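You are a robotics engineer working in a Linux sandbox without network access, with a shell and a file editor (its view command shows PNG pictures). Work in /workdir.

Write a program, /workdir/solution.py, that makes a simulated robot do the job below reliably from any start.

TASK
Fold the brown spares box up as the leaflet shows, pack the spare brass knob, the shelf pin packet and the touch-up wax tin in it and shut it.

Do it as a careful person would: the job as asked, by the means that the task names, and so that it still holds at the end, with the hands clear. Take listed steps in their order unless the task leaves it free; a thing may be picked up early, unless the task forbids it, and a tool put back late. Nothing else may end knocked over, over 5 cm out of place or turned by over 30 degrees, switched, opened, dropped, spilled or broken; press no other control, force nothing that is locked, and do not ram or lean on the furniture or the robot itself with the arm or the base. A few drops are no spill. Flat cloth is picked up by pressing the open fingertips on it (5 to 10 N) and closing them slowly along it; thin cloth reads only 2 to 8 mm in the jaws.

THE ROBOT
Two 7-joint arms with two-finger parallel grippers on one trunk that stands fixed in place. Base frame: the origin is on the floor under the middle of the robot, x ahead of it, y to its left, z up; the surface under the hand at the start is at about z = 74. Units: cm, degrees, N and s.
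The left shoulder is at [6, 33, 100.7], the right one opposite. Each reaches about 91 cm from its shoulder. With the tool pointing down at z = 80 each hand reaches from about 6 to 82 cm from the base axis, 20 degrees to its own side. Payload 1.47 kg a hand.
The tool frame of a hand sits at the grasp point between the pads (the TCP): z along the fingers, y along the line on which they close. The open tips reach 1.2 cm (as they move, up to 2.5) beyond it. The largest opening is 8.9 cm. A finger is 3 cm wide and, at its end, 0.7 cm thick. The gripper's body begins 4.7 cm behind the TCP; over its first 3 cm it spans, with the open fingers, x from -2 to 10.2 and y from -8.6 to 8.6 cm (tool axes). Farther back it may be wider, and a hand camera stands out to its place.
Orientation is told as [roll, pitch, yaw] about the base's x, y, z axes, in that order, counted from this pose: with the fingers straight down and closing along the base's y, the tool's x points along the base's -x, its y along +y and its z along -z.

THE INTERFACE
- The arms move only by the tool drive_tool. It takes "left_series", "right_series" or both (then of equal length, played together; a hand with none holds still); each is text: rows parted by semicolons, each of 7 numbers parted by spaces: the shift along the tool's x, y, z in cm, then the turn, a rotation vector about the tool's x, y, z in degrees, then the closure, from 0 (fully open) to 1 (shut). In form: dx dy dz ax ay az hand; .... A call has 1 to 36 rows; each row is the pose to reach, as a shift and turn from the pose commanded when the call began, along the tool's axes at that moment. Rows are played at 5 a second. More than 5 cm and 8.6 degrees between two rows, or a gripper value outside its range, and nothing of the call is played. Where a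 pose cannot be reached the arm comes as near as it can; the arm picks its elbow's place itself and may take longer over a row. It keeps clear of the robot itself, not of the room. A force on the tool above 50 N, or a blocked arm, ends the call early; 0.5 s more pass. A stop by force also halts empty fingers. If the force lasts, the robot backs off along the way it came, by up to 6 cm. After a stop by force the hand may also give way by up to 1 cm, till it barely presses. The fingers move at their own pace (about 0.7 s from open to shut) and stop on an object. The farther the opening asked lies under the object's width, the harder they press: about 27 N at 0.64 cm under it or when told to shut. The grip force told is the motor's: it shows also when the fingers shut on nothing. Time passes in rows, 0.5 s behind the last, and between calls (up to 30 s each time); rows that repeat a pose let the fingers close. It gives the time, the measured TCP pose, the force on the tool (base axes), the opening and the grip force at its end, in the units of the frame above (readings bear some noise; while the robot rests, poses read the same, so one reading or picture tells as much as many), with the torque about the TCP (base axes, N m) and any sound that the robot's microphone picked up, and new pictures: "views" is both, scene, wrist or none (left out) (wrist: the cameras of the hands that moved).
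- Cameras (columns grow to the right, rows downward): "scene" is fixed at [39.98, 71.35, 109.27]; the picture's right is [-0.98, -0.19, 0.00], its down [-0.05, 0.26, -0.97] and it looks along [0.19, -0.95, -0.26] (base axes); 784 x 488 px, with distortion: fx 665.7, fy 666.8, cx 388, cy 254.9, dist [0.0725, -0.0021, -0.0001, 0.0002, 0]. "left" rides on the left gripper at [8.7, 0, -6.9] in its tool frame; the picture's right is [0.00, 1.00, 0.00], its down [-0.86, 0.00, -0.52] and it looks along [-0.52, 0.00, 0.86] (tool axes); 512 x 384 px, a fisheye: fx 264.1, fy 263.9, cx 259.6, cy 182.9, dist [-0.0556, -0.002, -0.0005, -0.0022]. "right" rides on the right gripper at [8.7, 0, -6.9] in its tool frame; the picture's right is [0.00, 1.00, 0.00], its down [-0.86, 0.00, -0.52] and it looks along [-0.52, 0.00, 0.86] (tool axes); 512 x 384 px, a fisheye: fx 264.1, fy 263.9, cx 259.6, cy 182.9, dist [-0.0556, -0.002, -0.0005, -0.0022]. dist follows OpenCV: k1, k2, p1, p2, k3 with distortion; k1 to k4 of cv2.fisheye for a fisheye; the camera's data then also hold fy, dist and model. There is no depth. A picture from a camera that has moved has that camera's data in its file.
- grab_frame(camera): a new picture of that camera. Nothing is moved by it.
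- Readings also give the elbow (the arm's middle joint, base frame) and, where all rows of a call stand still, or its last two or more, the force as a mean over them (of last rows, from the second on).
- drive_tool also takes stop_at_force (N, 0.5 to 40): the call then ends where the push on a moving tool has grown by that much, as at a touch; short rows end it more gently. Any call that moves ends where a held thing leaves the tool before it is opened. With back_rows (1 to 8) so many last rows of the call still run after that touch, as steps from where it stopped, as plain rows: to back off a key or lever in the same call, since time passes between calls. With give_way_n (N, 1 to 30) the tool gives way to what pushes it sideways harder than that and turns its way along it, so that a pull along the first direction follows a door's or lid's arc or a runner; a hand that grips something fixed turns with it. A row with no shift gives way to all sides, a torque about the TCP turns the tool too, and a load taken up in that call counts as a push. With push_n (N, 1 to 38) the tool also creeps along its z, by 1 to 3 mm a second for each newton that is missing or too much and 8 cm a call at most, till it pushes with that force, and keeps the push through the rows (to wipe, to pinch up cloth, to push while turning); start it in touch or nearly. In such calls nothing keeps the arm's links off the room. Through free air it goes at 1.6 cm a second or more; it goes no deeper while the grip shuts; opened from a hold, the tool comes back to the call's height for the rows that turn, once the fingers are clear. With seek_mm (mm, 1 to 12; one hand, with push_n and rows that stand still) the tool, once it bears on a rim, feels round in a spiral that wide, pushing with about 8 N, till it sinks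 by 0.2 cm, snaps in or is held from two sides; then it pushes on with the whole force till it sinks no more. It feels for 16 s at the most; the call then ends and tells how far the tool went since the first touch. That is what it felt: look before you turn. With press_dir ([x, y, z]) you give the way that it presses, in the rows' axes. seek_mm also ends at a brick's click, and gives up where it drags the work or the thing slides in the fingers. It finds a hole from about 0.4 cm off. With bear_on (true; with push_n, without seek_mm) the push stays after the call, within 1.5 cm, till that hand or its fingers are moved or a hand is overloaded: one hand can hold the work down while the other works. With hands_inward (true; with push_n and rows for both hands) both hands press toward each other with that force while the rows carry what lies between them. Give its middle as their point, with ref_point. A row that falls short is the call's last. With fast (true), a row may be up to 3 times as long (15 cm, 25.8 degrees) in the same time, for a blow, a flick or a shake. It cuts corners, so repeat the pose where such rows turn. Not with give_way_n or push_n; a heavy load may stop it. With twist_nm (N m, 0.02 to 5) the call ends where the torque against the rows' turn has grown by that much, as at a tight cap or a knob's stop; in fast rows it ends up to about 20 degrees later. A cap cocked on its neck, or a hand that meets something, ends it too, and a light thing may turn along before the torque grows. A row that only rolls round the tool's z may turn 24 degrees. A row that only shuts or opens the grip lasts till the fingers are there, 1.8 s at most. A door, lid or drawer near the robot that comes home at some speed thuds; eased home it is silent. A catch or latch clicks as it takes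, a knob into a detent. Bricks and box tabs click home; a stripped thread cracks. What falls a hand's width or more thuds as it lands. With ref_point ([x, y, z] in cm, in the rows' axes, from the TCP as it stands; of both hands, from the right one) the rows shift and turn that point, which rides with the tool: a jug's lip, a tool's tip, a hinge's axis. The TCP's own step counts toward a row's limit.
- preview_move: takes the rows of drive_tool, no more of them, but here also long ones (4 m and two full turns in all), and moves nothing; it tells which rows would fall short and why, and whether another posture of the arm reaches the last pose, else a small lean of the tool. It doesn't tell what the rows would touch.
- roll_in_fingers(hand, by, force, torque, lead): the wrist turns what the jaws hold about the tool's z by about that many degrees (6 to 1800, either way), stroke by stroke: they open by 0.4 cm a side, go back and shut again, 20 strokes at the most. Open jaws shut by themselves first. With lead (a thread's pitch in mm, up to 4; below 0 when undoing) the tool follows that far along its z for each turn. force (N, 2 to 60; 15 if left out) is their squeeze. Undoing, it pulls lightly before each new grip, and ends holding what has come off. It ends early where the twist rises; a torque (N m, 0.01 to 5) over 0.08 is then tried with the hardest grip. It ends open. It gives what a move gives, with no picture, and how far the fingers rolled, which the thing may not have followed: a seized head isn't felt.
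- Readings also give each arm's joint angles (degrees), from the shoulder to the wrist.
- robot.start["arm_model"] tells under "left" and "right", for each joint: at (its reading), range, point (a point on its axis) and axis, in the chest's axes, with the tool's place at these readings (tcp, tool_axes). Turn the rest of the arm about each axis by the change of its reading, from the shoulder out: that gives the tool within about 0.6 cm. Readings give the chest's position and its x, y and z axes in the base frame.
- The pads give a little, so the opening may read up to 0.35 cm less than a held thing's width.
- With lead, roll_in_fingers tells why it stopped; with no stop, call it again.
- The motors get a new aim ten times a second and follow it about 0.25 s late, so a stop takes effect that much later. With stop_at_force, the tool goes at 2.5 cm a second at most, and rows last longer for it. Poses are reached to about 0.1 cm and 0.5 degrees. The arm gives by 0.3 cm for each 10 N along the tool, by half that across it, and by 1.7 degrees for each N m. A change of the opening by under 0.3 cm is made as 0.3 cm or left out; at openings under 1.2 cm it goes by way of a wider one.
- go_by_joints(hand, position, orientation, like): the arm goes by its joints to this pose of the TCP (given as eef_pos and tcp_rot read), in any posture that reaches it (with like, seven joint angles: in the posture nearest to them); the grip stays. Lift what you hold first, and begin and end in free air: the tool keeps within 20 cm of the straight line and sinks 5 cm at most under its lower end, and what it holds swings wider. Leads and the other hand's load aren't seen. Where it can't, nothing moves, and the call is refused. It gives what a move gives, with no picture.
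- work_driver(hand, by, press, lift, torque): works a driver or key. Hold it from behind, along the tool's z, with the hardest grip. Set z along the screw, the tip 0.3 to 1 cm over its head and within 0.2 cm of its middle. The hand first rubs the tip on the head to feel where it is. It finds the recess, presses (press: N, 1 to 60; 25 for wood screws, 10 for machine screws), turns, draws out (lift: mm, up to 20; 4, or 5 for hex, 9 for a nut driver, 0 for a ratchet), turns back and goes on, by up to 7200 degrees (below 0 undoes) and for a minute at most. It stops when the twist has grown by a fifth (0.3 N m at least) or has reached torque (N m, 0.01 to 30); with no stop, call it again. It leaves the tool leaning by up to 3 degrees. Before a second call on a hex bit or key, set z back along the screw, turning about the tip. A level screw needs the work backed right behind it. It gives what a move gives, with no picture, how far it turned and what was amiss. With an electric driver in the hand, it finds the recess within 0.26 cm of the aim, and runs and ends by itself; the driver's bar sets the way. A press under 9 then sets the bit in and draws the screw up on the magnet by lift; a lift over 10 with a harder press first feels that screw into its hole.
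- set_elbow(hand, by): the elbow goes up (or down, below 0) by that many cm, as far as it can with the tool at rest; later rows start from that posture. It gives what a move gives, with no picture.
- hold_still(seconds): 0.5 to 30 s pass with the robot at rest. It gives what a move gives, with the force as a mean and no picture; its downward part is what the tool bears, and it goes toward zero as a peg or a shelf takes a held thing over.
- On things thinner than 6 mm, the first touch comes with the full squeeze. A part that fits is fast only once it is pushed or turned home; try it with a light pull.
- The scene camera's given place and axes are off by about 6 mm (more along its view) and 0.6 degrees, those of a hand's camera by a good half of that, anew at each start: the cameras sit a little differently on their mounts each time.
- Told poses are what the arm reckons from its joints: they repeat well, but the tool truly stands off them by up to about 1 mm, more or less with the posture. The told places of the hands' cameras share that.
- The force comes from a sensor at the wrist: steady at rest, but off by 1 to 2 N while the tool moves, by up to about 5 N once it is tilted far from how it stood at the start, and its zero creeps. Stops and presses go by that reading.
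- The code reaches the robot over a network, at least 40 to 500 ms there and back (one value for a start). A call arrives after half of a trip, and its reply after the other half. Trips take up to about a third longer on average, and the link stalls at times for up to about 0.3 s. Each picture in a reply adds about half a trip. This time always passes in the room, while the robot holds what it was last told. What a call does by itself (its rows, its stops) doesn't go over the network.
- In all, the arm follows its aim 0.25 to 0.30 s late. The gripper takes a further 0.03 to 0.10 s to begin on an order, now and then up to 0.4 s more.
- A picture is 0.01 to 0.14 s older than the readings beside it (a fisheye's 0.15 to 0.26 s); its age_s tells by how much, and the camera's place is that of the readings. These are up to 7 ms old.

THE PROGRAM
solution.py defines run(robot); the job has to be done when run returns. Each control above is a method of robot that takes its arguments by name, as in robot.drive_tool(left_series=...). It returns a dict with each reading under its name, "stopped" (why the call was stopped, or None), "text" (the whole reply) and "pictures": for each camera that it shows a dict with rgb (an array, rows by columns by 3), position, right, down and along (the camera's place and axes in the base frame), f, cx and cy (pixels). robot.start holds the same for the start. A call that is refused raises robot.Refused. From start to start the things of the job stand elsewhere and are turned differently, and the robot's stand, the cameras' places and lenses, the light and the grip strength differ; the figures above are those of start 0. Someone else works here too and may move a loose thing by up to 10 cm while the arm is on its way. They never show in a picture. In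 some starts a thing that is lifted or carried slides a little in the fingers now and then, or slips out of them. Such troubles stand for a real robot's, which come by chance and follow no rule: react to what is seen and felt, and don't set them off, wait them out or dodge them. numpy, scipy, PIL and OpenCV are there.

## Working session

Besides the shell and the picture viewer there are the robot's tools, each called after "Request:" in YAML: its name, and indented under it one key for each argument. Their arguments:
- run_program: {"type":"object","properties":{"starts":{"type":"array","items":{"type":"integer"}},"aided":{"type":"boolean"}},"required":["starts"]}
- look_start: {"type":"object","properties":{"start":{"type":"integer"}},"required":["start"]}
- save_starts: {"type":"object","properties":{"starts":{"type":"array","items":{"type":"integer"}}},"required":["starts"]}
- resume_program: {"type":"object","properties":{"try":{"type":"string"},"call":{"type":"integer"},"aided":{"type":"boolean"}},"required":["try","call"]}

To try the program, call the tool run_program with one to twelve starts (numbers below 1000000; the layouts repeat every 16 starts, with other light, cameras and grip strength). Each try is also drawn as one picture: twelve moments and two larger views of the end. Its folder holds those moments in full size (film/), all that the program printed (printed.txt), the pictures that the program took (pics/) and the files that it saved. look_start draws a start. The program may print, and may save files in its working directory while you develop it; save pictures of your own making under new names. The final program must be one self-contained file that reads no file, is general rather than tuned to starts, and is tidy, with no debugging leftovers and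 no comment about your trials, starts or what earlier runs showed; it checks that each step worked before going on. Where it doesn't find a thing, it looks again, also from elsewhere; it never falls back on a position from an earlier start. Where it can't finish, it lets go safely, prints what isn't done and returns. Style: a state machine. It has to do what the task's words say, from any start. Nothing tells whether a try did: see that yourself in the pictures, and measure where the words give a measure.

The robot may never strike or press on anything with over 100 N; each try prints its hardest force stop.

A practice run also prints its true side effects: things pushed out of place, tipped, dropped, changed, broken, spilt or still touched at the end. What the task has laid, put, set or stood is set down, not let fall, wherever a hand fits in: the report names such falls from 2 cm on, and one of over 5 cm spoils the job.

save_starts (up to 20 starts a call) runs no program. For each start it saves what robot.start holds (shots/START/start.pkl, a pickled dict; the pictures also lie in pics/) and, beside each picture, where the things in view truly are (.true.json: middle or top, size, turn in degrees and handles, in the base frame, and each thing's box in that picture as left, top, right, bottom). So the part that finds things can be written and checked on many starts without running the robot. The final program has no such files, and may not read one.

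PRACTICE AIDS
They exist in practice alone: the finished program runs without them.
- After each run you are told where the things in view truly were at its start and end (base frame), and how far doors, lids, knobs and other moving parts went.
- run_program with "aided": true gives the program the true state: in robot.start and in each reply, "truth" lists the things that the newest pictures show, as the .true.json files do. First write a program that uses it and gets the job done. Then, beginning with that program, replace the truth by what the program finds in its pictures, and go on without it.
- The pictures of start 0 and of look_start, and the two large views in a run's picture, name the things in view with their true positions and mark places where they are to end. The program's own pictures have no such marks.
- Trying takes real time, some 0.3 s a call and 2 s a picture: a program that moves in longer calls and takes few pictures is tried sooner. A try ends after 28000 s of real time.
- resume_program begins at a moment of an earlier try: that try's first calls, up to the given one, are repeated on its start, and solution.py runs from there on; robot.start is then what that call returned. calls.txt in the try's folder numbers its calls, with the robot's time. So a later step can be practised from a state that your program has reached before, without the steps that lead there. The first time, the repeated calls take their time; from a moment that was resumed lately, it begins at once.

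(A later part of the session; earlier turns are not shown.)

```bash
cd /workdir && ls && wc -l src/* && cat mk.py && cat src/5_job.py
```

```text
dev
mk.py
pics
runs
shots
solution.py
src
start0
v
  110 src/1_head.py
  139 src/2_arms.py
  104 src/3_box.py
  265 src/4a_fit.py
  111 src/4b_eyes.py
  931 src/5_job.py
 1660 total
import sys,re
src=''.join(open('/workdir/src/'+f).read() for f in ('1_head.py','2_arms.py','3_box.py','4a_fit.py','4b_eyes.py','5_job.py'))
if sys.argv[1:]==['final']:
    src=re.sub(r'(?m)^ *self\.log\(.*\n','',src)
else:
    src+=open('/workdir/dev/hooks.py').read()
    for f in sys.argv[1:]: src+='\n'+open('/workdir/dev/'+f).read()
compile(src,'solution.py','exec')
open('/workdir/solution.py','w').write(src); print(len(src.splitlines()),'lines')

# ---------------------------------------------------------------- the job

SIDES = [side_name(sx) for sx in (NEAR, FAR)]
EARS = [ear_name(sx, sy) for sx in (NEAR, FAR) for sy in (FRONT, BACK)]
ROLL = ['front wall', 'wall top', 'inner wall']
WINGS = [wing_name(sx) for sx in (NEAR, FAR)]


class Job:
    """A state machine: each state does one step, checks it, and returns the next state.
    After a setback the hands let go, the box is looked at anew, and the step is tried again."""

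    TRIES = 5
    FALL_BACK = {'slide_blank': 'survey', 'fold_sides': 'start_sides', 'seat_tabs': 'roll_front',
                 'lock_front': 'roll_front', 'tuck_flap': 'close_wings'}
    POSTURE = [-10, 35, 35, 110, -10, 50, -140]     # elbow over the arm, clear of the joints' ends
    REACH = 62

    def __init__(self, robot):
        self.robot = robot
        self.arms = Arms(robot)
        self.eyes = Eyes(robot)
        self.box = self.work_place = None
        self.fold = Counter()       # each panel's angle
        self.unseen = []            # panels that were bent since the last look
        self.mishaps = []           # the angles that they may have instead of the intended ones
        self.grip = None            # the hand that holds the box down, and where
        self.calibrated = self.folded = False
        self.packed = []
        self.grasps = {name: [] for name in SPARES}

    def run(self):
        state, setbacks = 'survey', Counter()
        while state:
            self.log('==', state)
            try:
                state = getattr(self, state)()
            except (Setback, self.robot.Refused) as setback:
                self.log('FAILED', state, setback)
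                self.retreat()
                setbacks[state, len(self.packed)] += 1
                if setbacks[state, len(self.packed)] >= self.TRIES:
                    print(f'Gave up at the step "{state}": {setback}.', self.undone())
                    return
                state = self.FALL_BACK.get(state, state)
        print('The box is folded, packed and shut.')

    def undone(self):
        left = [] if self.folded else ['fold the box']
        left += [f'pack the {name}' for name in SPARES if name not in self.packed] + ['shut the lid']
        return f'Not done: {", ".join(left)}.'

    def retreat(self):
        """Lets go of the card, takes both hands up and aside, and looks at the box from there."""
        arms = self.arms
        for hand in sorted(HANDS, key=lambda hand: bool(self.grip) and hand == self.grip[0]):
            p, R, gap = arms.aim[hand] = arms.measured(hand)
            with suppress(Setback, self.robot.Refused):
                if arms.tip(hand)[2] < TABLE_Z + 22:
                    gap = min(OPEN, gap + 1.5)
                    arms.travel({hand: [Pose(p, R, gap), Pose(p - 5 * R[:, 2], R, gap)]}, step=1.2)
                    arms.rise(hand, 14)
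                if self.box:
                    self.park(hand, attitude(90, 20) if hand == 'left' else attitude(-90, -25), OPEN)
        self.grip = None
        if self.box:
            with suppress(Setback):
                self.see(reach=18, turns=40)

    # ---- helpers

    def move(self, hand, way, **options):
        self.arms.travel({hand: way}, **options)

    def work(self, hand, way, **options):
        self.arms.work({hand: way}, **options)

    def push(self, hand, direction, force, way=None, **options):
        self.arms.press(hand, self.box.axes @ direction, force, way, **options)

    def tip(self, hand, finger=0, dx=0):
        return self.box.from_base(self.arms.tip(hand, finger, dx))

    def force(self, hand):
        return self.arms.force(hand) @ self.box.axes

    def know(self, angles):
        """Notes angles that need no measuring."""
        self.fold, self.unseen, self.mishaps = Counter({**self.fold, **angles}), [], []

    def will_bend(self, angles, *mishaps):
        """Notes at what angles panels should come to rest; the next look measures them."""
        self.know(angles)
        self.unseen, self.mishaps = list(angles), mishaps

    def see(self, *panels, also=(), **extent):
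        """Finds the box anew, with the angles of these panels and of those that were bent."""
        pictures = [*also, *(self.eyes.view(hand) for hand in HANDS)]
        panels = [name for name in PANELS if name in panels or name in self.unseen]
        guesses = [Counter({**self.fold, **angles}) for angles in ({}, *self.mishaps)]
        self.box, fold = self.eyes.find_box(pictures, self.box, guesses, panels, **extent)
        self.know(fold)
        self.log('see', panels)

    def expect(self, panel, low, high=180):
        if not low <= self.fold[panel] <= high:
            raise Setback(f'the {panel} stands at {self.fold[panel]:.0f} degrees')

    def hold(self, hand, y, R, gap=0):
        """One hand keeps the box down on the table."""
        if self.grip == (hand, y):
            return
        self.let_go()
        tilt = np.hypot(R[2, 0], R[2, 1])
        self.move(hand, self.box.pose([0, y, 12], R, gap))
        self.move(hand, self.box.pose([0, y, CARD + 0.5 + tilt * (FINGER_HALF if gap else SHUT_HALF)], R, gap), step=2)
        self.arms.bear_down(hand, 25)
        self.grip = (hand, y)

    def let_go(self):
        if self.grip:
            hand, self.grip = self.grip[0], None
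            self.work(hand, self.arms.shifted(hand, 2 * Z), step=0.7)
            self.arms.rise(hand, 13)
            self.park(hand)

    def park(self, hand, R=None, gap=None):
        """Takes a hand up and out to its own end of the box."""
        aim = self.arms.aim[hand]
        spot = [0, -20, 15] if hand == 'left' else [0, 24, 26 if self.fold['back wall'] > 20 else 15]
        way = [self.box.pose(spot, self.box.axes.T @ aim.R, aim.gap)]
        if R is not None:
            way.append(self.box.pose(spot, R, aim.gap if gap is None else gap))
        self.move(hand, way)

    # ---- finding the blank and bringing it within reach of both hands

    def survey(self):
        """Looks over the table, from other places too if the blank does not show."""
        for x, y, z, least in ((41, 22, 28, 0.73), (48, 14, 34, 0.69), (36, 28, 36, 0.64)):
            for hand, sign in (('left', 1), ('right', -1)):
                self.move(hand, Pose(np.array([x, sign * y, TABLE_Z + z]), TOOL_DOWN, OPEN))
                self.arms.repose(hand, self.arms.aim[hand], self.POSTURE)
            pictures = [self.eyes.view(hand) for hand in HANDS]
            with suppress(Setback):
                self.box, _ = self.eyes.find_box(pictures, Frame(56, -10, 180), [self.fold], (), 24, 70, least)
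                break
        else:
            raise Setback('the blank was not found')
        self.eyes.map_table(pictures, self.box)
        self.eyes.find_spares(pictures[0])
        self.work_place = self.choose_work_place()
        self.log('plan', self.eyes.table_edge, self.work_place, self.eyes.dish, self.eyes.spares)
        return 'slide_blank'

    def choose_work_place(self):
        """A place on the table that both arms reach well, with room for the hands around it."""
        edge = self.eyes.table_edge
        best_x = max(46, min(51, edge + 19))

        def place(x, y):
            return Frame(x, y, 180 + np.interp(x, [47, 56], [8, 0]) * np.interp(y, [-20, -6], [0, 1]))

        def cost(frame):
            room = min(clearance(self.eyes.obstacles, frame, (-half, half), ys)
                       for half, ys in ((5, (-23.5, 33)), (15, (-19.5, 26))))
            return 3 * max(0, -room) + abs(frame.x - best_x) - 0.3 * frame.y

        return min((place(x, y) for x in max(46, edge + 9) + np.arange(12) for y in range(-26, -5)), key=cost)

    def off_place(self):
        goal = self.work_place
        return np.hypot(self.box.x - goal.x, self.box.y - goal.y) + abs(self.box.yaw - goal.yaw) / 3

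    def slide_blank(self):
        """Takes the flat blank between both hands by its ends and slides it to the work place."""
        def room(end):
            return min(2, clearance(self.eyes.obstacles, self.box, (end[0] - 0.6, end[0] + 0.6), (end[1] - 4, end[1])))

        front = max(((10.4, EAR_END), (0, FRONT_EDGE), (-10.4, EAR_END)), key=room)
        ends = {'left': (*front, FRONT), 'right': (np.clip(front[0], -4, 4), FLAP_EDGE, BACK)}
        level = dict.fromkeys(HANDS, 0.08)

        def at(box, off, z=0.0):
            return {hand: box.pose([x, y + sy * off, level[hand] + z], attitude(-90 * sy), dx=FINGER_HALF)
                    for hand, (x, y, sy) in ends.items()}

        def squeeze():
            for hand in HANDS:
                level[hand] += np.clip(0.08 - self.tip(hand)[2], -0.1, 0.1) + (self.force(hand)[2] > 4) * 0.06
            self.log('slide', off, self.tip('left'), self.tip('right'), self.force('left'), self.force('right'))
            return (self.force('right')[1] - self.force('left')[1]) / 2

        self.arms.travel(at(self.box, 1, 10))
        self.see(least=0.45)
        self.arms.travel(at(self.box, 0.8, 0.8))
        self.arms.work(at(self.box, 0.8), step=0.3)
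        off = -0.1
        for _ in range(6):
            self.arms.work(at(self.box, off), step=0.3)
            lack = 7 - squeeze()
            if lack < 1.5:
                break
            off -= min(0.25, lack / 24)
        if lack > 4:
            raise Setback('the blank is not between the hands')
        start = np.array([self.box.x, self.box.y, self.box.yaw])
        change = np.array([self.work_place.x, self.work_place.y, self.work_place.yaw]) - start
        legs = int(np.ceil((np.hypot(*change[:2]) + 0.45 * abs(change[2])) / 6))
        for leg in range(legs):
            stations = [at(Frame(*start + t * change), off) for t in (leg + np.linspace(0, 1, 9)) / legs]
            self.arms.work({hand: [station[hand] for station in stations] for hand in HANDS})
            self.box = Frame(*start + (leg + 1) / legs * change)
            off -= np.clip((7 - squeeze()) / 24, -0.15, 0.15)
        self.arms.work(at(self.box, 0.8), step=0.3)
        self.arms.travel(at(self.box, 1, 16))
        self.see(least=0.45)
        if self.off_place() > 3:
            raise Setback('the blank did not follow the hands')
        return 'start_sides' if self.calibrated else 'calibrate'

    def calibrate(self):
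        """Shows the flat blank to each hand's camera from several sides."""
        views = []
        for hand, sign in (('left', 1), ('right', -1)):
            stations = (([3, 2 - 4 * sign, 17], 180, 10), ([0, 2 - 3 * sign, 11], 90, 20), ([-1, 2, 12], 30, 0))
            for tip, yaw, lean in stations:
                self.move(hand, self.box.pose(tip, attitude(sign * yaw, sign * lean), OPEN))
                views.append(self.eyes.view(hand))
            self.move(hand, self.box.pose([10 * sign, -16 * sign, 15], attitude(35 * sign, 20 * sign)))
        self.box, self.calibrated = self.eyes.calibrate(views, self.box), True
        self.log('mounts', *self.eyes.mounts.values())
        return 'start_sides'

    # ---- leaflet step 2: the side walls

    def start_sides(self):
        """Gives both side walls a first bend, so that a finger can get behind them."""
        least, most = sorted(self.fold[name] for name in SIDES)
        if most < 40 and self.off_place() > 4:
            return 'slide_blank'
        if most < 40 and least < 7:
            self.squeeze_sides()
            self.arms.travel({'left': self.box.pose([6, -18, 15], attitude(45, 20)),
                              'right': self.box.pose([-6, 18, 15], attitude(-45, -20))})
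            self.see()
            for name in SIDES:
                self.expect(name, 7)
            return 'start_sides'
        return 'fold_sides'

    def squeeze_sides(self):
        """Squeezes the blank across its side walls while lifting their edges, so that both rise."""
        sides = {'left': NEAR, 'right': FAR}
        length = SIDE_EDGE - SIDE_HINGE
        sag = {'left': 0.33, 'right': 0}        # the near hand sinks as it is pushed toward the robot
        trim = {hand: np.zeros(3) for hand in HANDS}
        level = dict.fromkeys(HANDS, SHUT_HALF * sin(25))

        def at(x, z, trimmed=False):
            return {hand: self.box.pose([sx * (x + FINGER_HALF), 0, level[hand] + z] + trimmed * trim[hand],
                                        attitude(0, 25 * sx)) for hand, sx in sides.items()}

        def lift(angle):
            self.arms.work(at(SIDE_HINGE + length * cos(angle) - 0.3, length * sin(angle), True), step=0.25)
            squeeze = (self.force('left')[0] - self.force('right')[0]) / 2
            lack = np.clip((np.interp(angle, [8, 18, 31], [26, 19, 12]) - squeeze) / 18, -0.6, 0.6)
            for hand, sx in sides.items():
                tip, up = self.tip(hand) - level[hand] * Z, self.force(hand)[2]
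                trim[hand] += [-sx * lack, -0.7 * tip[1], 0.8 * (length * sin(angle) - tip[2]) + sag[hand] * lack]
                if tip[2] < 0.05 and up > 3:
                    trim[hand][2] += (up - 3) / 30
            self.log('steer', angle, self.force('left'), self.force('right'), self.tip('left'), self.tip('right'))
            return squeeze > 3

        def span():
            return self.tip('left')[0] - self.tip('right')[0]

        self.arms.travel(at(SIDE_EDGE + 1, 9))
        self.see()
        self.arms.travel(at(SIDE_EDGE + 0.7, 0.8))
        self.arms.work(at(SIDE_EDGE + 0.7, -0.2), step=0.3)
        level.update({hand: max(0.15, self.tip(hand)[2]) for hand in HANDS})
        self.log('level', level['left'], level['right'])
        if max(level.values()) > 0.42:
            raise Setback('a finger came down on the blank')
        for _ in range(4):
            lift(0)
        flat = span()
        if not all(map(lift, (4, 8, 13, 18))):
            raise Setback('the blank slipped from between the hands')
        bending = span() < flat - 0.25
        if bending:
            self.will_bend(dict.fromkeys(SIDES, 18), dict.fromkeys(SIDES, 0))
            if all(map(lift, (24, 31, 39))):
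                self.arms.wait(3)
        else:
            lift(0)
        self.arms.work(at(SIDE_EDGE + 0.6, 2.2 if bending else 0.2), step=0.35)
        self.arms.travel(at(SIDE_EDGE + 1, 13))

    def look_from_left(self):
        self.move('left', self.box.pose([0, -6, 13], attitude(90, 20), OPEN))
< truncated lines 332-685 >
...ve('right', at(rest + 7, 0, OPEN, 5))
        self.move('right', at(rest, 0, OPEN))
        self.work('right', [at(rest, 0, gap) for gap in (7, 5, 3, 1.5, 0, 0)]
                  + [at(rest - 0.1 * a, a, 0) for a in np.linspace(5, 98, 21)])
        self.move('right', [at(rest, a, 0) for a in np.linspace(92, 55, 7)]
                  + [at(rest, 55, 3), at(rest, 55, 3), at(rest, 55, 3, 7)])
        self.look_at_lid()
        self.expect('lid flap', 30)
        self.park('right', attitude(-90, -25), OPEN)
        self.let_go()
        self.folded = True
        return 'pack'

    # ---- packing

    def pack(self):
        """Packs the next spare; one that leaves the fingers no room has to wait for its neighbour."""
        waiting = [name for name in SPARES if name not in self.packed]
        if not waiting:
            self.arms.rise('left', 11)
            self.park('left', attitude(45, 28), 0)
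            return 'close_wings'
        name = next((name for name in waiting if name not in self.eyes.spares
                     or self.plan_grasp(name, self.eyes.spares[name]).room > 0), waiting[0])
        self.look_for(name)
        if not self.is_packed(name):
            grasp = self.pick(name)
            try:
                self.see()
                self.set_down(name, grasp, in_box=not grasp.nod)
            except Setback:
                if self.holding():
                    self.set_down(name, grasp, in_box=False)
                raise
            self.look_for(name)
        if self.is_packed(name):
            self.packed.append(name)
        elif len(self.grasps[name]) > 4:
            raise Setback(f'the {name} is not in the box')
        return 'pack'

    def is_packed(self, name):
        """In its spot, which is clear of the flap and the wings; after many tries, anywhere in the box."""
        place = self.box.from_base(self.eyes.spares[name].origin)[:2]
        inside = np.all(np.abs(place) < [SIDE_HINGE, EAR_HINGE]) and len(self.grasps[name]) > 3
        return inside or np.linalg.norm(place - SPARES[name].spot) < 1.3

    def plan_grasp(self, name, place):
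        """How the hand is best turned to take a spare: with room for the fingers, and straight
        down where the arm reaches that far."""
        spare = SPARES[name]
        around = [footprint(frame, *SPARES[other][:2]) for other, frame in self.eyes.spares.items() if other != name]
        around += [footprint(self.eyes.dish, *DISH, hollow=True)] if self.eyes.dish else []
        around = np.vstack(around + [footprint(self.box, 2 * SIDE_HINGE + 0.5, 2 * BACK_HINGE + 0.5, hollow=True)])
        away = np.degrees(np.arctan2(*(place.origin - SHOULDER['left'])[1::-1]))
        if spare.width < spare.length:
            ways = [(place.yaw + 90 * k, spare[1 - k % 2]) for k in range(4)]
        else:
            ways = [(heading, spare.width) for heading in range(0, 360, 10)]
        choices = []
        for (heading, width), nod in product(ways, (0, 12, 24, 36, 45)):
            R, half = turn(Z, heading) @ attitude(0, 0, -nod), width / 2 + 2
            room = clearance(around, Frame(place.x, place.y, heading), (-FINGER_HALF, FINGER_HALF), (-half, half))
            twist = abs(wrap(heading - away + 40))
            cost = (max(0, wrist_reach('left', place.origin - R[:, 2], R) - self.REACH) + nod / 60 + (nod > 0) / 2
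                    + twist / 400 + 5 * (twist > 115) + (width - spare.width) / 5 - min(room, 0.8)
                    + sum(abs(wrap(heading - tried.heading, 180)) < 25 for tried in self.grasps[name]) / 3)
            choices.append((cost, Grasp(R, heading, nod, width, room)))
        return min(choices, key=lambda choice: choice[0])[1]

    def over(self, place, grasp, z, gap):
        return Frame(place.x, place.y, 0).pose(z * Z, grasp.R, gap)

    def in_view(self, name):
        return name in self.eyes.find_spares(self.eyes.view('left'), [name] if self.grasps[name] else [])

    def look_for(self, name):
        """Looks where a spare was last seen, and then around the table."""
        places = [self.eyes.spares.get(name), self.eyes.dish]
        places += [Frame(*self.box.to_base([x, y, 0])[:2], 0)
                   for x, y in ((0, -16), (0, -2), (12, -24), (-12, -28), (0, -40))]
        for k, place in enumerate(filter(None, places)):
            if k or np.linalg.norm(self.arms.tip('left') - place.origin - 11 * Z) > 3:
                if self.arms.tip('left')[2] < TABLE_Z + 10:
                    self.arms.rise('left', 11)
                self.move('left', self.over(place, self.plan_grasp(name, place), 18 if k else 12, OPEN))
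            if self.in_view(name):
                self.log('found', name, self.eyes.spares[name])
                return
        raise Setback(f'the {name} was not found')

    def holding(self):
        return self.arms.aim['left'].gap < 0.6 < self.arms.measured('left').gap - 0.3

    def pick(self, name):
        """Brings the fingers over a spare till it shows where they are, and takes it up."""
        arms = self.arms
        for _ in range(4):
            place = self.eyes.spares[name]
            grasp = self.plan_grasp(name, place)
            slant = FINGER_HALF * sin(grasp.nod)
            self.move('left', self.over(place, grasp, 6.3 + slant, OPEN))
            if not self.in_view(name):
                self.look_for(name)
            elif np.linalg.norm(self.eyes.spares[name].origin - place.origin) < 0.8:
                break
        place, low, opening = self.eyes.spares[name], DISH_FLOOR + 0.15 + slant, grasp.width + 1.7
        self.log('pick', name, place, grasp[1:])
        self.grasps[name].append(grasp)
        self.move('left', self.over(place, grasp, 5.6 + slant, opening))
        if arms.drive({'left': self.over(place, grasp, low, opening)}, step=0.5, stop_at_force=4):
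            low = arms.tip('left')[2] - TABLE_Z + 0.15
            if low - slant > SPARES[name].height - 0.2:
                raise Setback(f'the fingers met something beside the {name}')
        closing = [self.over(place, grasp, low, gap) for gap in grasp.width + np.array([1.2, 0.6, 0])]
        self.work('left', closing + [closing[-1]._replace(gap=0.4)] * 3)
        self.log('grip', low, arms.measured('left').gap, arms.reply['left_gripper_force'], self.force('left'))
        lift = 0.3 + max([2.0] + [SPARES[other].height for other in SPARES if other not in self.packed + [name]])
        self.work('left', arms.shifted('left', lift * Z), step=0.8, carrying=True)
        if not self.holding():
            raise Setback(f'the {name} is not in the fingers')
        return grasp

    def set_down(self, name, grasp, in_box):
        """Carries a spare low over the table and sets it into its spot in the box; or else in front
        of the box, where it can be taken again from straight above."""
        spare, arms, held = SPARES[name], self.arms, self.arms.aim['left']
        R = self.box.axes.T @ held.R if grasp.nod else attitude(spare.hand_yaw)
        low, clear = 0.15 + FINGER_HALF * sin(grasp.nod), WALL_TOP + 1
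        (_, y, z), porch = self.tip('left'), (spare.spot[0], -13.5)
        spot = spare.spot if in_box else porch

        def at(place, z):
            return self.box.pose([*place, z], R, grasp.width)._replace(gap=held.gap)

        height = z if y < -11 else max(z, clear + low)
        way = [arms.shifted('left', (height - z) * Z)]
        way += [at(porch, height)] if y < -11 or not in_box else []
        way += [at(porch, clear + low)] if y < -11 and in_box else []
        way += [at(spot, clear + low)] if in_box else []
        try:
            self.work('left', way, step=2.5, carrying=True)
            arms.drive({'left': at(spot, low + CARD * in_box - 0.2)}, step=0.45, stop_at_force=3.5, carrying=True)
        finally:
            self.eyes.spares[name] = Frame(*arms.tip('left')[:2], 0)
        self.log('set', self.tip('left'), self.force('left'), arms.measured('left').gap)
        if not self.holding():
            raise Setback(f'the {name} slipped out of the fingers')
        if in_box and self.tip('left')[2] > 2.2:
            arms.rise('left', clear + low + 1)
            raise Setback(f'the {name} met something on its way into the box')
        gap = arms.measured('left').gap
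        self.work('left', [arms.shifted('left', 0 * Z, gap + more) for more in (0, 0.6, 1.2, 1.5)])
        self.work('left', arms.shifted('left', 5 * Z), step=1.7)
        self.move('left', arms.shifted('left', (11 - self.tip('left')[2]) * Z, OPEN))

    # ---- leaflet step 8: shutting the lid

    def lid_hand(self, back, lid, along, slope, gap=OPEN, off=0.0):
        """The right hand with one fingertip on the lid's back and the other beside the far wing."""
        hinge, u, inward = lid_axes(back, lid)
        roll = np.degrees(np.arcsin(2.5 / (gap + 0.2)))
        R = tool_axes(np.array([0, cos(slope), -sin(slope)]),
                      cos(roll) * np.array([0, -sin(slope), -cos(slope)]) + sin(roll) * X)
        finger = finger_toward(R, X)
        return self.box.pose(hinge + along * u - (CARD / 2 + off) * inward - 2.2 * X, R, gap, finger,
                             -FINGER_HALF, 0.2 * finger)

    def close_wings(self):
        """Brings the lid over the tray, and lowers it with both wings pressed inside the side walls."""
        def stop_hand(x, y, z):
            R = attitude(0, 28)
            return self.box.pose([x, y, z], R, dy=SHUT_HALF * finger_toward(R, Y))

        def wing_hand(slope, x):
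            hinge, along, inward = lid_axes(90, 90 - slope)
            return self.box.pose(hinge + 8.5 * along + 2 * inward + x * X, attitude(0, 25, 12), dx=-FINGER_HALF)

        def both(slopes, xs, gaps):
            stations = np.column_stack(np.broadcast_arrays(slopes, xs, gaps))
            self.arms.work({'left': [wing_hand(a, x) for a, x, _ in stations],
                            'right': [self.lid_hand(90, 90 - a, 10, a, gap) for a, _, gap in stations]})
            self.log('lid', stations[-1], self.force('left'), self.force('right'), truth=1)

        if self.fold['lid'] > 52:
            return 'tuck_flap'
        self.move('left', stop_hand(-2, -11, 12))
        self.see('back wall')
        back, lid = self.fold['back wall'], self.fold['lid']
        self.will_bend({'back wall': 90, 'lid': 62}, {'back wall': 50, 'lid': 22})
        self.move('left', stop_hand(-2, -8.5, 4.5))
        self.work('left', stop_hand(-2, -7.4, 4.5), step=0.4)
        self.move('right', [self.lid_hand(back + 11, lid, 24, 35, off=3), self.lid_hand(back - 2, lid, 18, 50, off=3),
                            self.lid_hand(back - 2, lid, 11.8, 50, off=2)])
        raising = np.linspace((back, lid, 11.8), (90, max(11, lid), 10.9), 8)
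        self.work('right', [self.lid_hand(*station, 50) for station in raising], step=1.2)
        self.work('right', [self.lid_hand(90, a, along, min(50, 90 - a))
                            for a, along in np.linspace((max(11, lid), 10.9), (44, 10), 8)], step=0.8)
        self.work('left', stop_hand(-2, -9.5, 4.5), step=0.5)
        self.move('left', [stop_hand(10, -12, 8), wing_hand(46, 12)])
        both(46, np.linspace(11, 7.9, 7), np.linspace(OPEN, 5.9, 7))
        for x, gap in ((7.5, 5.3), (7.3, 4.9)):
            both([46] * 3, x, gap)
            both(np.linspace(44, 35, 6), x, gap)
            if self.force('right')[2] < 7:
                break
        else:
            raise Setback('a wing stands on its side wall')
        both(np.linspace(33, 25, 5), np.linspace(x, 7.6, 5), np.linspace(gap, 5.6, 5))
        both(25, np.linspace(8, 11, 6), np.linspace(6.1, OPEN, 6))
        self.arms.travel({'left': self.arms.shifted('left', self.box.axes @ [0, -5, 8]),
                          'right': self.arms.shifted('right', self.box.axes @ [0, 4, 6])})
        self.know(dict.fromkeys(WINGS, 88))
        self.will_bend({'lid': 62}, {'back wall': 50, 'lid': 22, **dict.fromkeys(WINGS, 53)})
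        from_the_side = self.eyes.view('left')
        self.move('left', self.box.pose([0, -15, 15], attitude(90, 30), OPEN))
        self.see(also=[from_the_side])
        self.expect('lid', 52)
        return 'tuck_flap'

    def tuck_flap(self):
        """Bends the flap in and lowers the lid, while the right fingers back the box."""
        def backing(y, z):
            return self.box.pose([0, y, z], attitude(90, -28), 7, dx=-FINGER_HALF)

        def straddle(slope, flap, off=0.0, lift=0.0):
            hinge, along, inward = lid_axes(90, 90 - slope)
            down, inside = cos(flap) * along + sin(flap) * inward, cos(flap) * inward - sin(flap) * along
            on_lid = hinge + 10.3 * along - (CARD / 2 + lift) * inward
            on_flap = hinge + LID_LENGTH * along + 2.4 * down - CARD / 2 * inside
            span = on_lid - on_flap
            R = tool_axes(-X, np.cross(unit(span), X))
            finger = finger_toward(R, -span)
            gap = np.linalg.norm(span) - 0.2
            return self.box.pose(on_flap + (0.15 - off) * R[:, 2], R, gap, finger, dy=0.1 * finger)

        def bend_in(first, last):
            bending = np.linspace((slope, first, 0, 1.5), (max(13, slope - 4), last, 0, 0), 12)
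            self.work('left', [straddle(*station) for station in bending], step=0.6)
            self.log('folded', self.force('left'), self.force('right'), truth=1)
            self.work('left', [straddle(a, last) for a in np.linspace(bending[-1, 0], 13, 10)], step=0.6)
            self.log('in', self.force('left'), self.force('right'), truth=1)
            return self.force('left')[2] < 8

        slope = 90 - self.fold['lid']
        self.know({'lid flap': 88})
        self.will_bend({'lid': 90}, {'lid flap': 15}, {'lid': 90 - slope, 'lid flap': 48})
        self.move('right', backing(11, 12))
        self.move('right', backing(9.5, 4.2))
        self.work('right', backing(BACK_HINGE + 0.05, 4.2), step=0.4)
        if slope > 9:
            self.move('left', straddle(slope, 45, 4, 1.5))
            self.move('left', straddle(slope, 45, 0.5, 1.5))
            if not (bend_in(45, 118) or bend_in(118, 135)):
                raise Setback('the flap stands on the front wall')
            self.work('left', [straddle(13, 85), straddle(13, 85, 4)], step=1)
        self.move('left', self.box.pose([0, -5.8, 10.5], attitude(90)))
        self.work('left', self.box.pose([0, -5.8, WALL_TOP + 0.3], attitude(90)), step=0.6)
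        self.push('left', -Z, 12, rows=8)
        self.log('pressed', self.force('left'), self.force('right'), self.tip('left'), truth=1)
        self.work('right', backing(9.5, 4.2), step=0.5)
        self.arms.rise('left', 12)
        self.move('right', backing(13, 14))
        self.move('left', self.box.pose([0, -12, 14], attitude(90, 30), OPEN))
        self.see()
        self.expect('lid', 85)
        self.expect('lid flap', 60)
        self.park('left')
        self.park('right')
        return None


def run(robot):
    Job(robot).run()
```

```bash
cd /workdir && cat src/4b_eyes.py && cat dev/vis.py && cat dev/dry.py
```

```text
class Eyes:
    """Finds the box, the spares and what stands about them with the hands' cameras."""

    CORNER = np.array([15.0, -60.0])        # of the part of the room that is searched

    def __init__(self, robot):
        self.robot = robot
        self.mounts = {hand: np.zeros(6) for hand in HANDS}
        self.table_edge = self.CORNER[0]
        self.obstacles = np.zeros((0, 3))
        self.dish = None
        self.spares = {}

    def view(self, hand):
        return Picture(hand, self.robot.grab_frame(camera=hand)['pictures'][hand], self.mounts[hand])

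    def find_box(self, pictures, box, guesses, panels=(), reach=11, turns=24, least=0.58):
        """The box's place and its panels' angles. The first guess at the angles is the likeliest;
        the box is sought where it was, and then wherever it fits best."""
        def fits(place, jointly=False):
            sought = [seek_angles(pictures, place, guesses[0], panels, jointly)] if panels else []
            first, *others = (fit(pictures, place, fold, panels) for fold in guesses + sought)
            return [first._replace(score=first.score + 3)] + others

        found = fits(box, jointly=len(panels) > 2)
        if max(trial.agreement for trial in found) < 0.8:
            places = search(pictures, box, guesses[0], reach, np.arange(-turns, turns + 1, 2))
            for place in places + [box] * (len(panels) > 1):
                found += fits(place, jointly=len(panels) > 1)
                if max(trial.agreement for trial in found) > 0.77:
                    break
        best = max(found, key=lambda trial: trial.score)
        if best.agreement < least:
            raise Setback('the box was not found in the pictures')
        return best.box, best.fold

    def calibrate(self, pictures, box):
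        """Corrects the cameras' mounts from pictures that show the flat blank from several sides."""
        mounts = dict(self.mounts)
        box, flat = refine(pictures, box, Counter(), {}, (6, 3, 1.5, 1.2), mounts)
        if edge_support(pictures, box, flat).mean() < 0.68:
            raise Setback('the pictures of the blank do not agree')
        self.mounts = mounts
        return box

    def map_table(self, pictures, box):
        """Finds the table's near edge, and the grey and white things on it: the dish and the leaflet."""
        cell, size = 0.5, 220
        steps, seen, foreign = [], 0, 0
        for picture in pictures:
            tone, tint, lit = (picture.from_above(image, self.CORNER, size, cell, 0.4)
                               for image in (picture.tone, picture.tint, picture.lit))
            shade = np.ma.array(tone[..., 0] + 2 * tint[..., 1], mask=lit < 0.99)[40:190]
            steps.append(shade[:, 4:] - shade[:, :-4])
            seen, foreign = seen + (lit > 0.99), foreign + (lit > 0.99) * (tint[..., 1] < -0.14)
        steps, xs = np.ma.vstack(steps), self.CORNER[0] + cell * np.arange(size)
        step = np.ma.median(steps, axis=0).filled(0) * (steps.count(axis=0) > 30) * (xs[2:-2] < box.x)
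        self.table_edge = xs[2:-2][step.argmax()] if step.max() > 0.15 else xs[2:-2][step != 0].min()
        rows, columns = np.nonzero(without_specks((foreign > 0) & (foreign == seen) & (xs > self.table_edge + 1), 4))
        self.obstacles = np.column_stack([xs[columns], self.CORNER[1] + cell * rows, np.full(len(rows), TABLE_Z)])

    def find_spares(self, picture, handled=()):
        """Notes where the spares and their dish lie; tells which of the spares this picture shows.
        Those that have been handled may lie upside down."""
        cell, size, (eye, axes) = 0.125, 640, picture.camera()
        corner = eye[:2] + (eye[2] - TABLE_Z) * axes[2, :2] - cell * size / 2
        layers = np.dstack([picture.tint, picture.tone[..., 0], picture.lit])
        redness, yellowness, shade, lit = picture.from_above(layers, corner, size, cell, 1.6).transpose(2, 0, 1)
        brightness = np.exp(shade - np.median(shade[lit > 0.5]))

        def outlines(mask):
            mask = cv2.morphologyEx((mask & (shade > 3.2)).astype(np.uint8), cv2.MORPH_CLOSE, disc(5))
            for contour in cv2.findContours(without_specks(mask, 5), cv2.RETR_EXTERNAL, cv2.CHAIN_APPROX_SIMPLE)[0]:
                hull = (corner + cell * cv2.convexHull(contour)[:, 0]).astype(np.float32)
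                x, y = hull.mean(axis=0)
                if 0 < x - self.table_edge < 58 and abs(y) < 48:
                    yield hull

        for hull in outlines((redness + yellowness < -0.22) & (lit > 0.5)):
            middle, sides, yaw = oriented_box(hull)
            if np.abs(sides - DISH).max() < 1.5:
                self.dish = Frame(*middle, yaw)
        likeness = {'gold': yellowness / 0.5,
                    'green': np.minimum(-redness - 0.15, yellowness + 0.36) / 0.25,
                    'blue': -(redness / 2 + yellowness + 0.35) * brightness / 0.3,
                    'silver': -yellowness * (brightness > 0.85) * (redness > -0.3) / 0.2}
        found = {}
        for name, spare in SPARES.items():
            best = 1.4
            for side, colour in enumerate(spare.colours[:1 + (name in handled)]):
                for hull in (hull for least in (0.45, 0.6, 0.8, 1.1) for hull in outlines(likeness[colour] > least)):
                    sweep = (hull.mean(axis=0) - eye[:2]) / (eye[2] - TABLE_Z - 1)
                    middle, sides, yaw = oriented_box(hull, sweep)
                    misfit = np.abs(sides - [spare.length, spare.width]).max()
                    if side:
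                        roundness = cv2.contourArea(hull) / (np.pi * cv2.minEnclosingCircle(hull)[1] ** 2)
                        misfit += 0.7 if roundness > 0.8 else np.inf
                    if misfit < best:
                        best, found[name] = misfit, Frame(*middle, yaw)
        self.spares.update(found)
        return found


def oriented_box(hull, sweep=(0, 0)):
    """Middle, length and width, and yaw of the rectangle round an outline, less the `sweep`
    by which a slanted view draws out a thing that has height."""
    middle, sides, yaw = cv2.minAreaRect(hull)
    sides = sides - np.abs(turn(Z, -yaw)[:2, :2] @ sweep)
    return (middle, sides, yaw) if sides[0] >= sides[1] else (middle, sides[::-1], yaw + 90)
import json,glob,time,sys
exec(''.join(open('/workdir/src/'+f).read() for f in ('1_head.py','2_arms.py','3_box.py','4a_fit.py')))
import os
if os.path.exists('/workdir/src/4b_eyes.py'): exec(open('/workdir/src/4b_eyes.py').read())
np.set_printoptions(precision=2,suppress=True,linewidth=200)
def load(run): return json.load(open('/workdir/runs/%s/see.json'%run))
def datas(run,r):
    z=np.load('/workdir/runs/%s/see%03d.npz'%(run,r['n'])); return {h:dict(c,rgb=z[h]) for h,c in r['cams'].items()}
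def pics(run,r,mounts=None): return [Picture(h,d,(mounts or {}).get(h,np.zeros(6))) for h,d in datas(run,r).items()]
def overlay(p,box,fold,k=2,mask=False):
    im=cv2.resize(p.rgb[...,::-1],None,fx=k,fy=k,interpolation=cv2.INTER_CUBIC).copy()
    if mask: im[cv2.resize(p.usable,None,fx=k,fy=k)<0.5,0]=200
    e=Edges(p,box,fold)
    for u,v in p.project(e.points(place_panels(box,fold))): cv2.circle(im,(int(round((u+.5)*k-.5)),int(round((v+.5)*k-.5))),1,(0,255,0),-1)
    return im
import pickle
def shot(k):
    st=pickle.load(open('/workdir/shots/%d/start.pkl'%k,'rb')); T={}
    for n in ('left','right','scene'):
        for t in json.load(open(f'/workdir/shots/{k}/pics/000_{n}.true.json'))['things']: T[t['name']]=t
    return st,T
EDGE=[43,28.5,38,43,38,33,43,43,29,48,33,38,34,28,43,43]
def pic(run,call,hand,mount=None):
    G=[int(l.split()[0]) for l in open('/workdir/runs/%s/calls.txt'%run) if 'grab_frame' in l]
    F=sorted(f[:-4] for f in glob.glob('/workdir/runs/%s/pics/*.png'%run) if '/000_' not in f); f=F[G.index(call)]; assert f.endswith(hand),f
    d=json.load(open(f+'.json')); d['rgb']=cv2.imread(f+'.png')[...,::-1].copy()
    return Picture(hand,d,np.zeros(6) if mount is None else np.array(mount))
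def seen(run,call):
    r=next(r for r in load(run) if r['call']==call); n=len(r['hands'])
    return r,[pic(run,r['calls'][i] if 'calls' in r else call-n+1+i,h,r['mounts'][h]) for i,h in enumerate(r['hands'])]
exec(open('/workdir/dev/vis.py').read())
STATE=['']
def spheres(p,R,gap):
    L=[(0,s*(gap/2+0.4),z,r) for s in(-1,1) for z,r in((0,1.4),(-2.5,1.7))]+[(0,s*(gap/2*0.6+3.6),-5.5,2.1) for s in(-1,1)]+[(0,s*2,-9,4.2) for s in (-1,1)]+[(0,0,z,4.8) for z in(-13,-17,-21,-25)]+[(8.7,0,-7.5,2.4),(6,0,-11,2),(9.5,0,-10.5,2)]
    L=np.array(L,float); return p+L[:,:3]@R.T,L[:,3]
class Fake:
    Refused=RuntimeError
    def __init__(s,st,T):
        s.st=st; s.P={'left':Pose(np.array([43,17,100.]),TOOL_DOWN,OPEN),'right':Pose(np.array([43,-17,100.]),TOOL_DOWN,OPEN)}; s.stat={}; s.held=None
        s.things={n:Frame(*T[n]['centre'][:2],T[n]['yaw']) for n in SPARES}; s.start=s.rep(); s.calls=0; s.rows=0; s.trace=[]
    def rep(s,text=''):
        r={'stopped':None,'text':text}
        for h,(p,R,g) in s.P.items():
            f=np.zeros(3)
            if STATE[0]=="slide_blank" and p[2]<77: f=JOB[0].box.axes@Y*(-7 if h=="left" else 7)
            if STATE[0]=="start_sides" and p[2]<81 and abs(JOB[0].box.from_base(p)[0])<14.6: f=JOB[0].box.axes@X*(1 if h=='left' else -1)*np.interp((p+R[:,2]*tip_length(g))[2]-74.22,[.67,1.49,2.48],[26,19,12])
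            if STATE[0]=="start_sides": p=p+max(0,74.22-(p+R[:,2]*tip_length(g))[2])*Z
            if STATE[0]=='roll_front' and h=='right' and p[2]<82 and JOB[0].grip==('right',6.9): f=18*Z
            if STATE[0]=='pack' and h=='left':
                if g<0.6 and not s.held and p[2]<80: s.held=min(s.things,key=lambda n:np.linalg.norm(s.things[n].origin-p))
                if g>0.6: s.held=None
                if s.held: g=SPARES[s.held].width; s.things[s.held]=Frame(*(p+R[:,2]*tip_length(g))[:2],s.things[s.held].yaw)
            if STATE[0] in('seat_tabs','free_wall_top') and h=='left': g=max(g,0.96)
            r.update({h+'_eef_pos':p,h+'_tcp_rot':Rotation.from_matrix(R@TOOL_DOWN).as_euler('xyz',degrees=True),h+'_finger_gap':g,h+'_ft_force':f,h+'_gripper_force':20})
        return r
    def check(s):
        st=s.stat.setdefault(STATE[0],dict(clear=99,lo=[99,99],hi=[0,0],low=99,far=0,rows=0)); st['rows']+=1
        (a,ra),(b,rb)=[spheres(*s.P[h]) for h in HANDS]
        D=(np.linalg.norm(a[:,None]-b[None],axis=-1)-ra[:,None]-rb[None]); d=D.min()
        if d<st['clear']: st['clear']=d; st['at']=s.calls; i,k=np.unravel_index(D.argmin(),D.shape); st['pair']=(int(i),int(k),JOB[0].box.from_base(a[i]).round().tolist(),JOB[0].box.from_base(b[k]).round().tolist()) if JOB[0].box else None
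        st['low']=min(st['low'],(a[4:,2]-ra[4:]).min()-74,(b[4:,2]-rb[4:]).min()-74)
        for i,h in enumerate(HANDS):
            w=wrist_reach(h,*s.P[h][:2]); st['lo'][i]=min(st['lo'][i],w); st['hi'][i]=max(st['hi'][i],w)
        s.trace.append((STATE[0],dict(s.P),JOB[0].box))
    def drive_tool(s,left_series=None,right_series=None,**kw):
        s.calls+=1; P0=dict(s.P); S={h:np.array([r.split() for r in t.split(';')],float) for h,t in(('left',left_series),('right',right_series)) if t}
        for i in range(len(next(iter(S.values())))):
            s.rows+=1
            for h,rows in S.items():
                r=rows[i]; p=P0[h].p+P0[h].R@r[:3]; R=P0[h].R@Rotation.from_rotvec(r[3:6],degrees=True).as_matrix()
                assert np.linalg.norm(p-s.P[h].p)<5 and angle_between(R,s.P[h].R)<8.6,(STATE,h,angle_between(R,s.P[h].R))
                s.P[h]=Pose(p,R,np.interp(r[6],[0,.25,.5,.75,.9,1],[OPEN,6.69,4.4,2.21,.8,0]))
            s.check()
        return s.rep('click, click' if STATE[0]=='lock_front' and 'free_wall_top' in s.stat else '')
    def go_by_joints(s,**k): return s.rep()
    def hold_still(s,**k): return s.rep()
    def grab_frame(s,camera): return s.st
Real=Eyes
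class Eyes(Real):
    def view(s,h): return Real.view(s,h) if STATE[0]=='survey' else None
    def find_box(s,pics,box,guesses,panels=(),*k,**kw):
        if STATE[0]=='survey': b=s.robot.T['brown spares box']; box=Frame(*b['centre'][:2],b['yaw']%360)
        return box,guesses[0]
    def calibrate(s,v,b): return b
    def find_spares(s,p,handled=()):
        if p: Real.find_spares(s,p)
        s.spares.update(s.robot.things); return dict(s.robot.things)
exec(open('/workdir/src/5_job.py').read())
def _log(self,*a,**k):
    if a[0]=='==': STATE[0]=a[1]
    if a[0]=='FAILED': print('   ',*a)
    if a[0]=='pick': self.robot.picks.append('%s h%.0f n%d r%.1f'%(a[1].split()[-1],a[3][0],a[3][1],a[3][3]))
Job.log=_log
JOB=[None]
def dry(k,verbose=True):
    STATE[0]=''; st,T=shot(k); T.update({n:t for n,t in EXTRA.get(k,{}).items() if n not in T})
    r=Fake(st,T); r.T=T; r.picks=[]; j=JOB[0]=Job(r); j.run()
    if verbose:
        for k,v in r.stat.items(): print('%-16s rows %d clear %.1f (call %d) low %.1f reach L %.0f-%.0f R %.0f-%.0f'%(k,v['rows'],v['clear'],v['at'],v['low'],v['lo'][0],v['hi'][0],v['lo'][1],v['hi'][1]),v['pair'] if v['clear']<5 else '')
        print(r.calls,'calls',r.rows,'rows')
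    return r,j
EXTRA={}
if __name__=='__main__':
    for k in map(int,sys.argv[1:]):
        try: r,j=dry(k,len(sys.argv)==2)
        except KeyError as e: print(k,'missing',e); continue
        S=r.stat; w=j.work_place
        print(k,'edge',j.eyes.table_edge,'work (%.0f %.0f %.0f)'%(w.x,w.y,w.yaw),' '.join('%s%s:%s=%.0f'%(f,'LR'[i],n,S[n][f][i]) for f in('lo','hi') for i in(0,1) for n in S if not 22<S[n][f][i]<62.5),r.picks)
```

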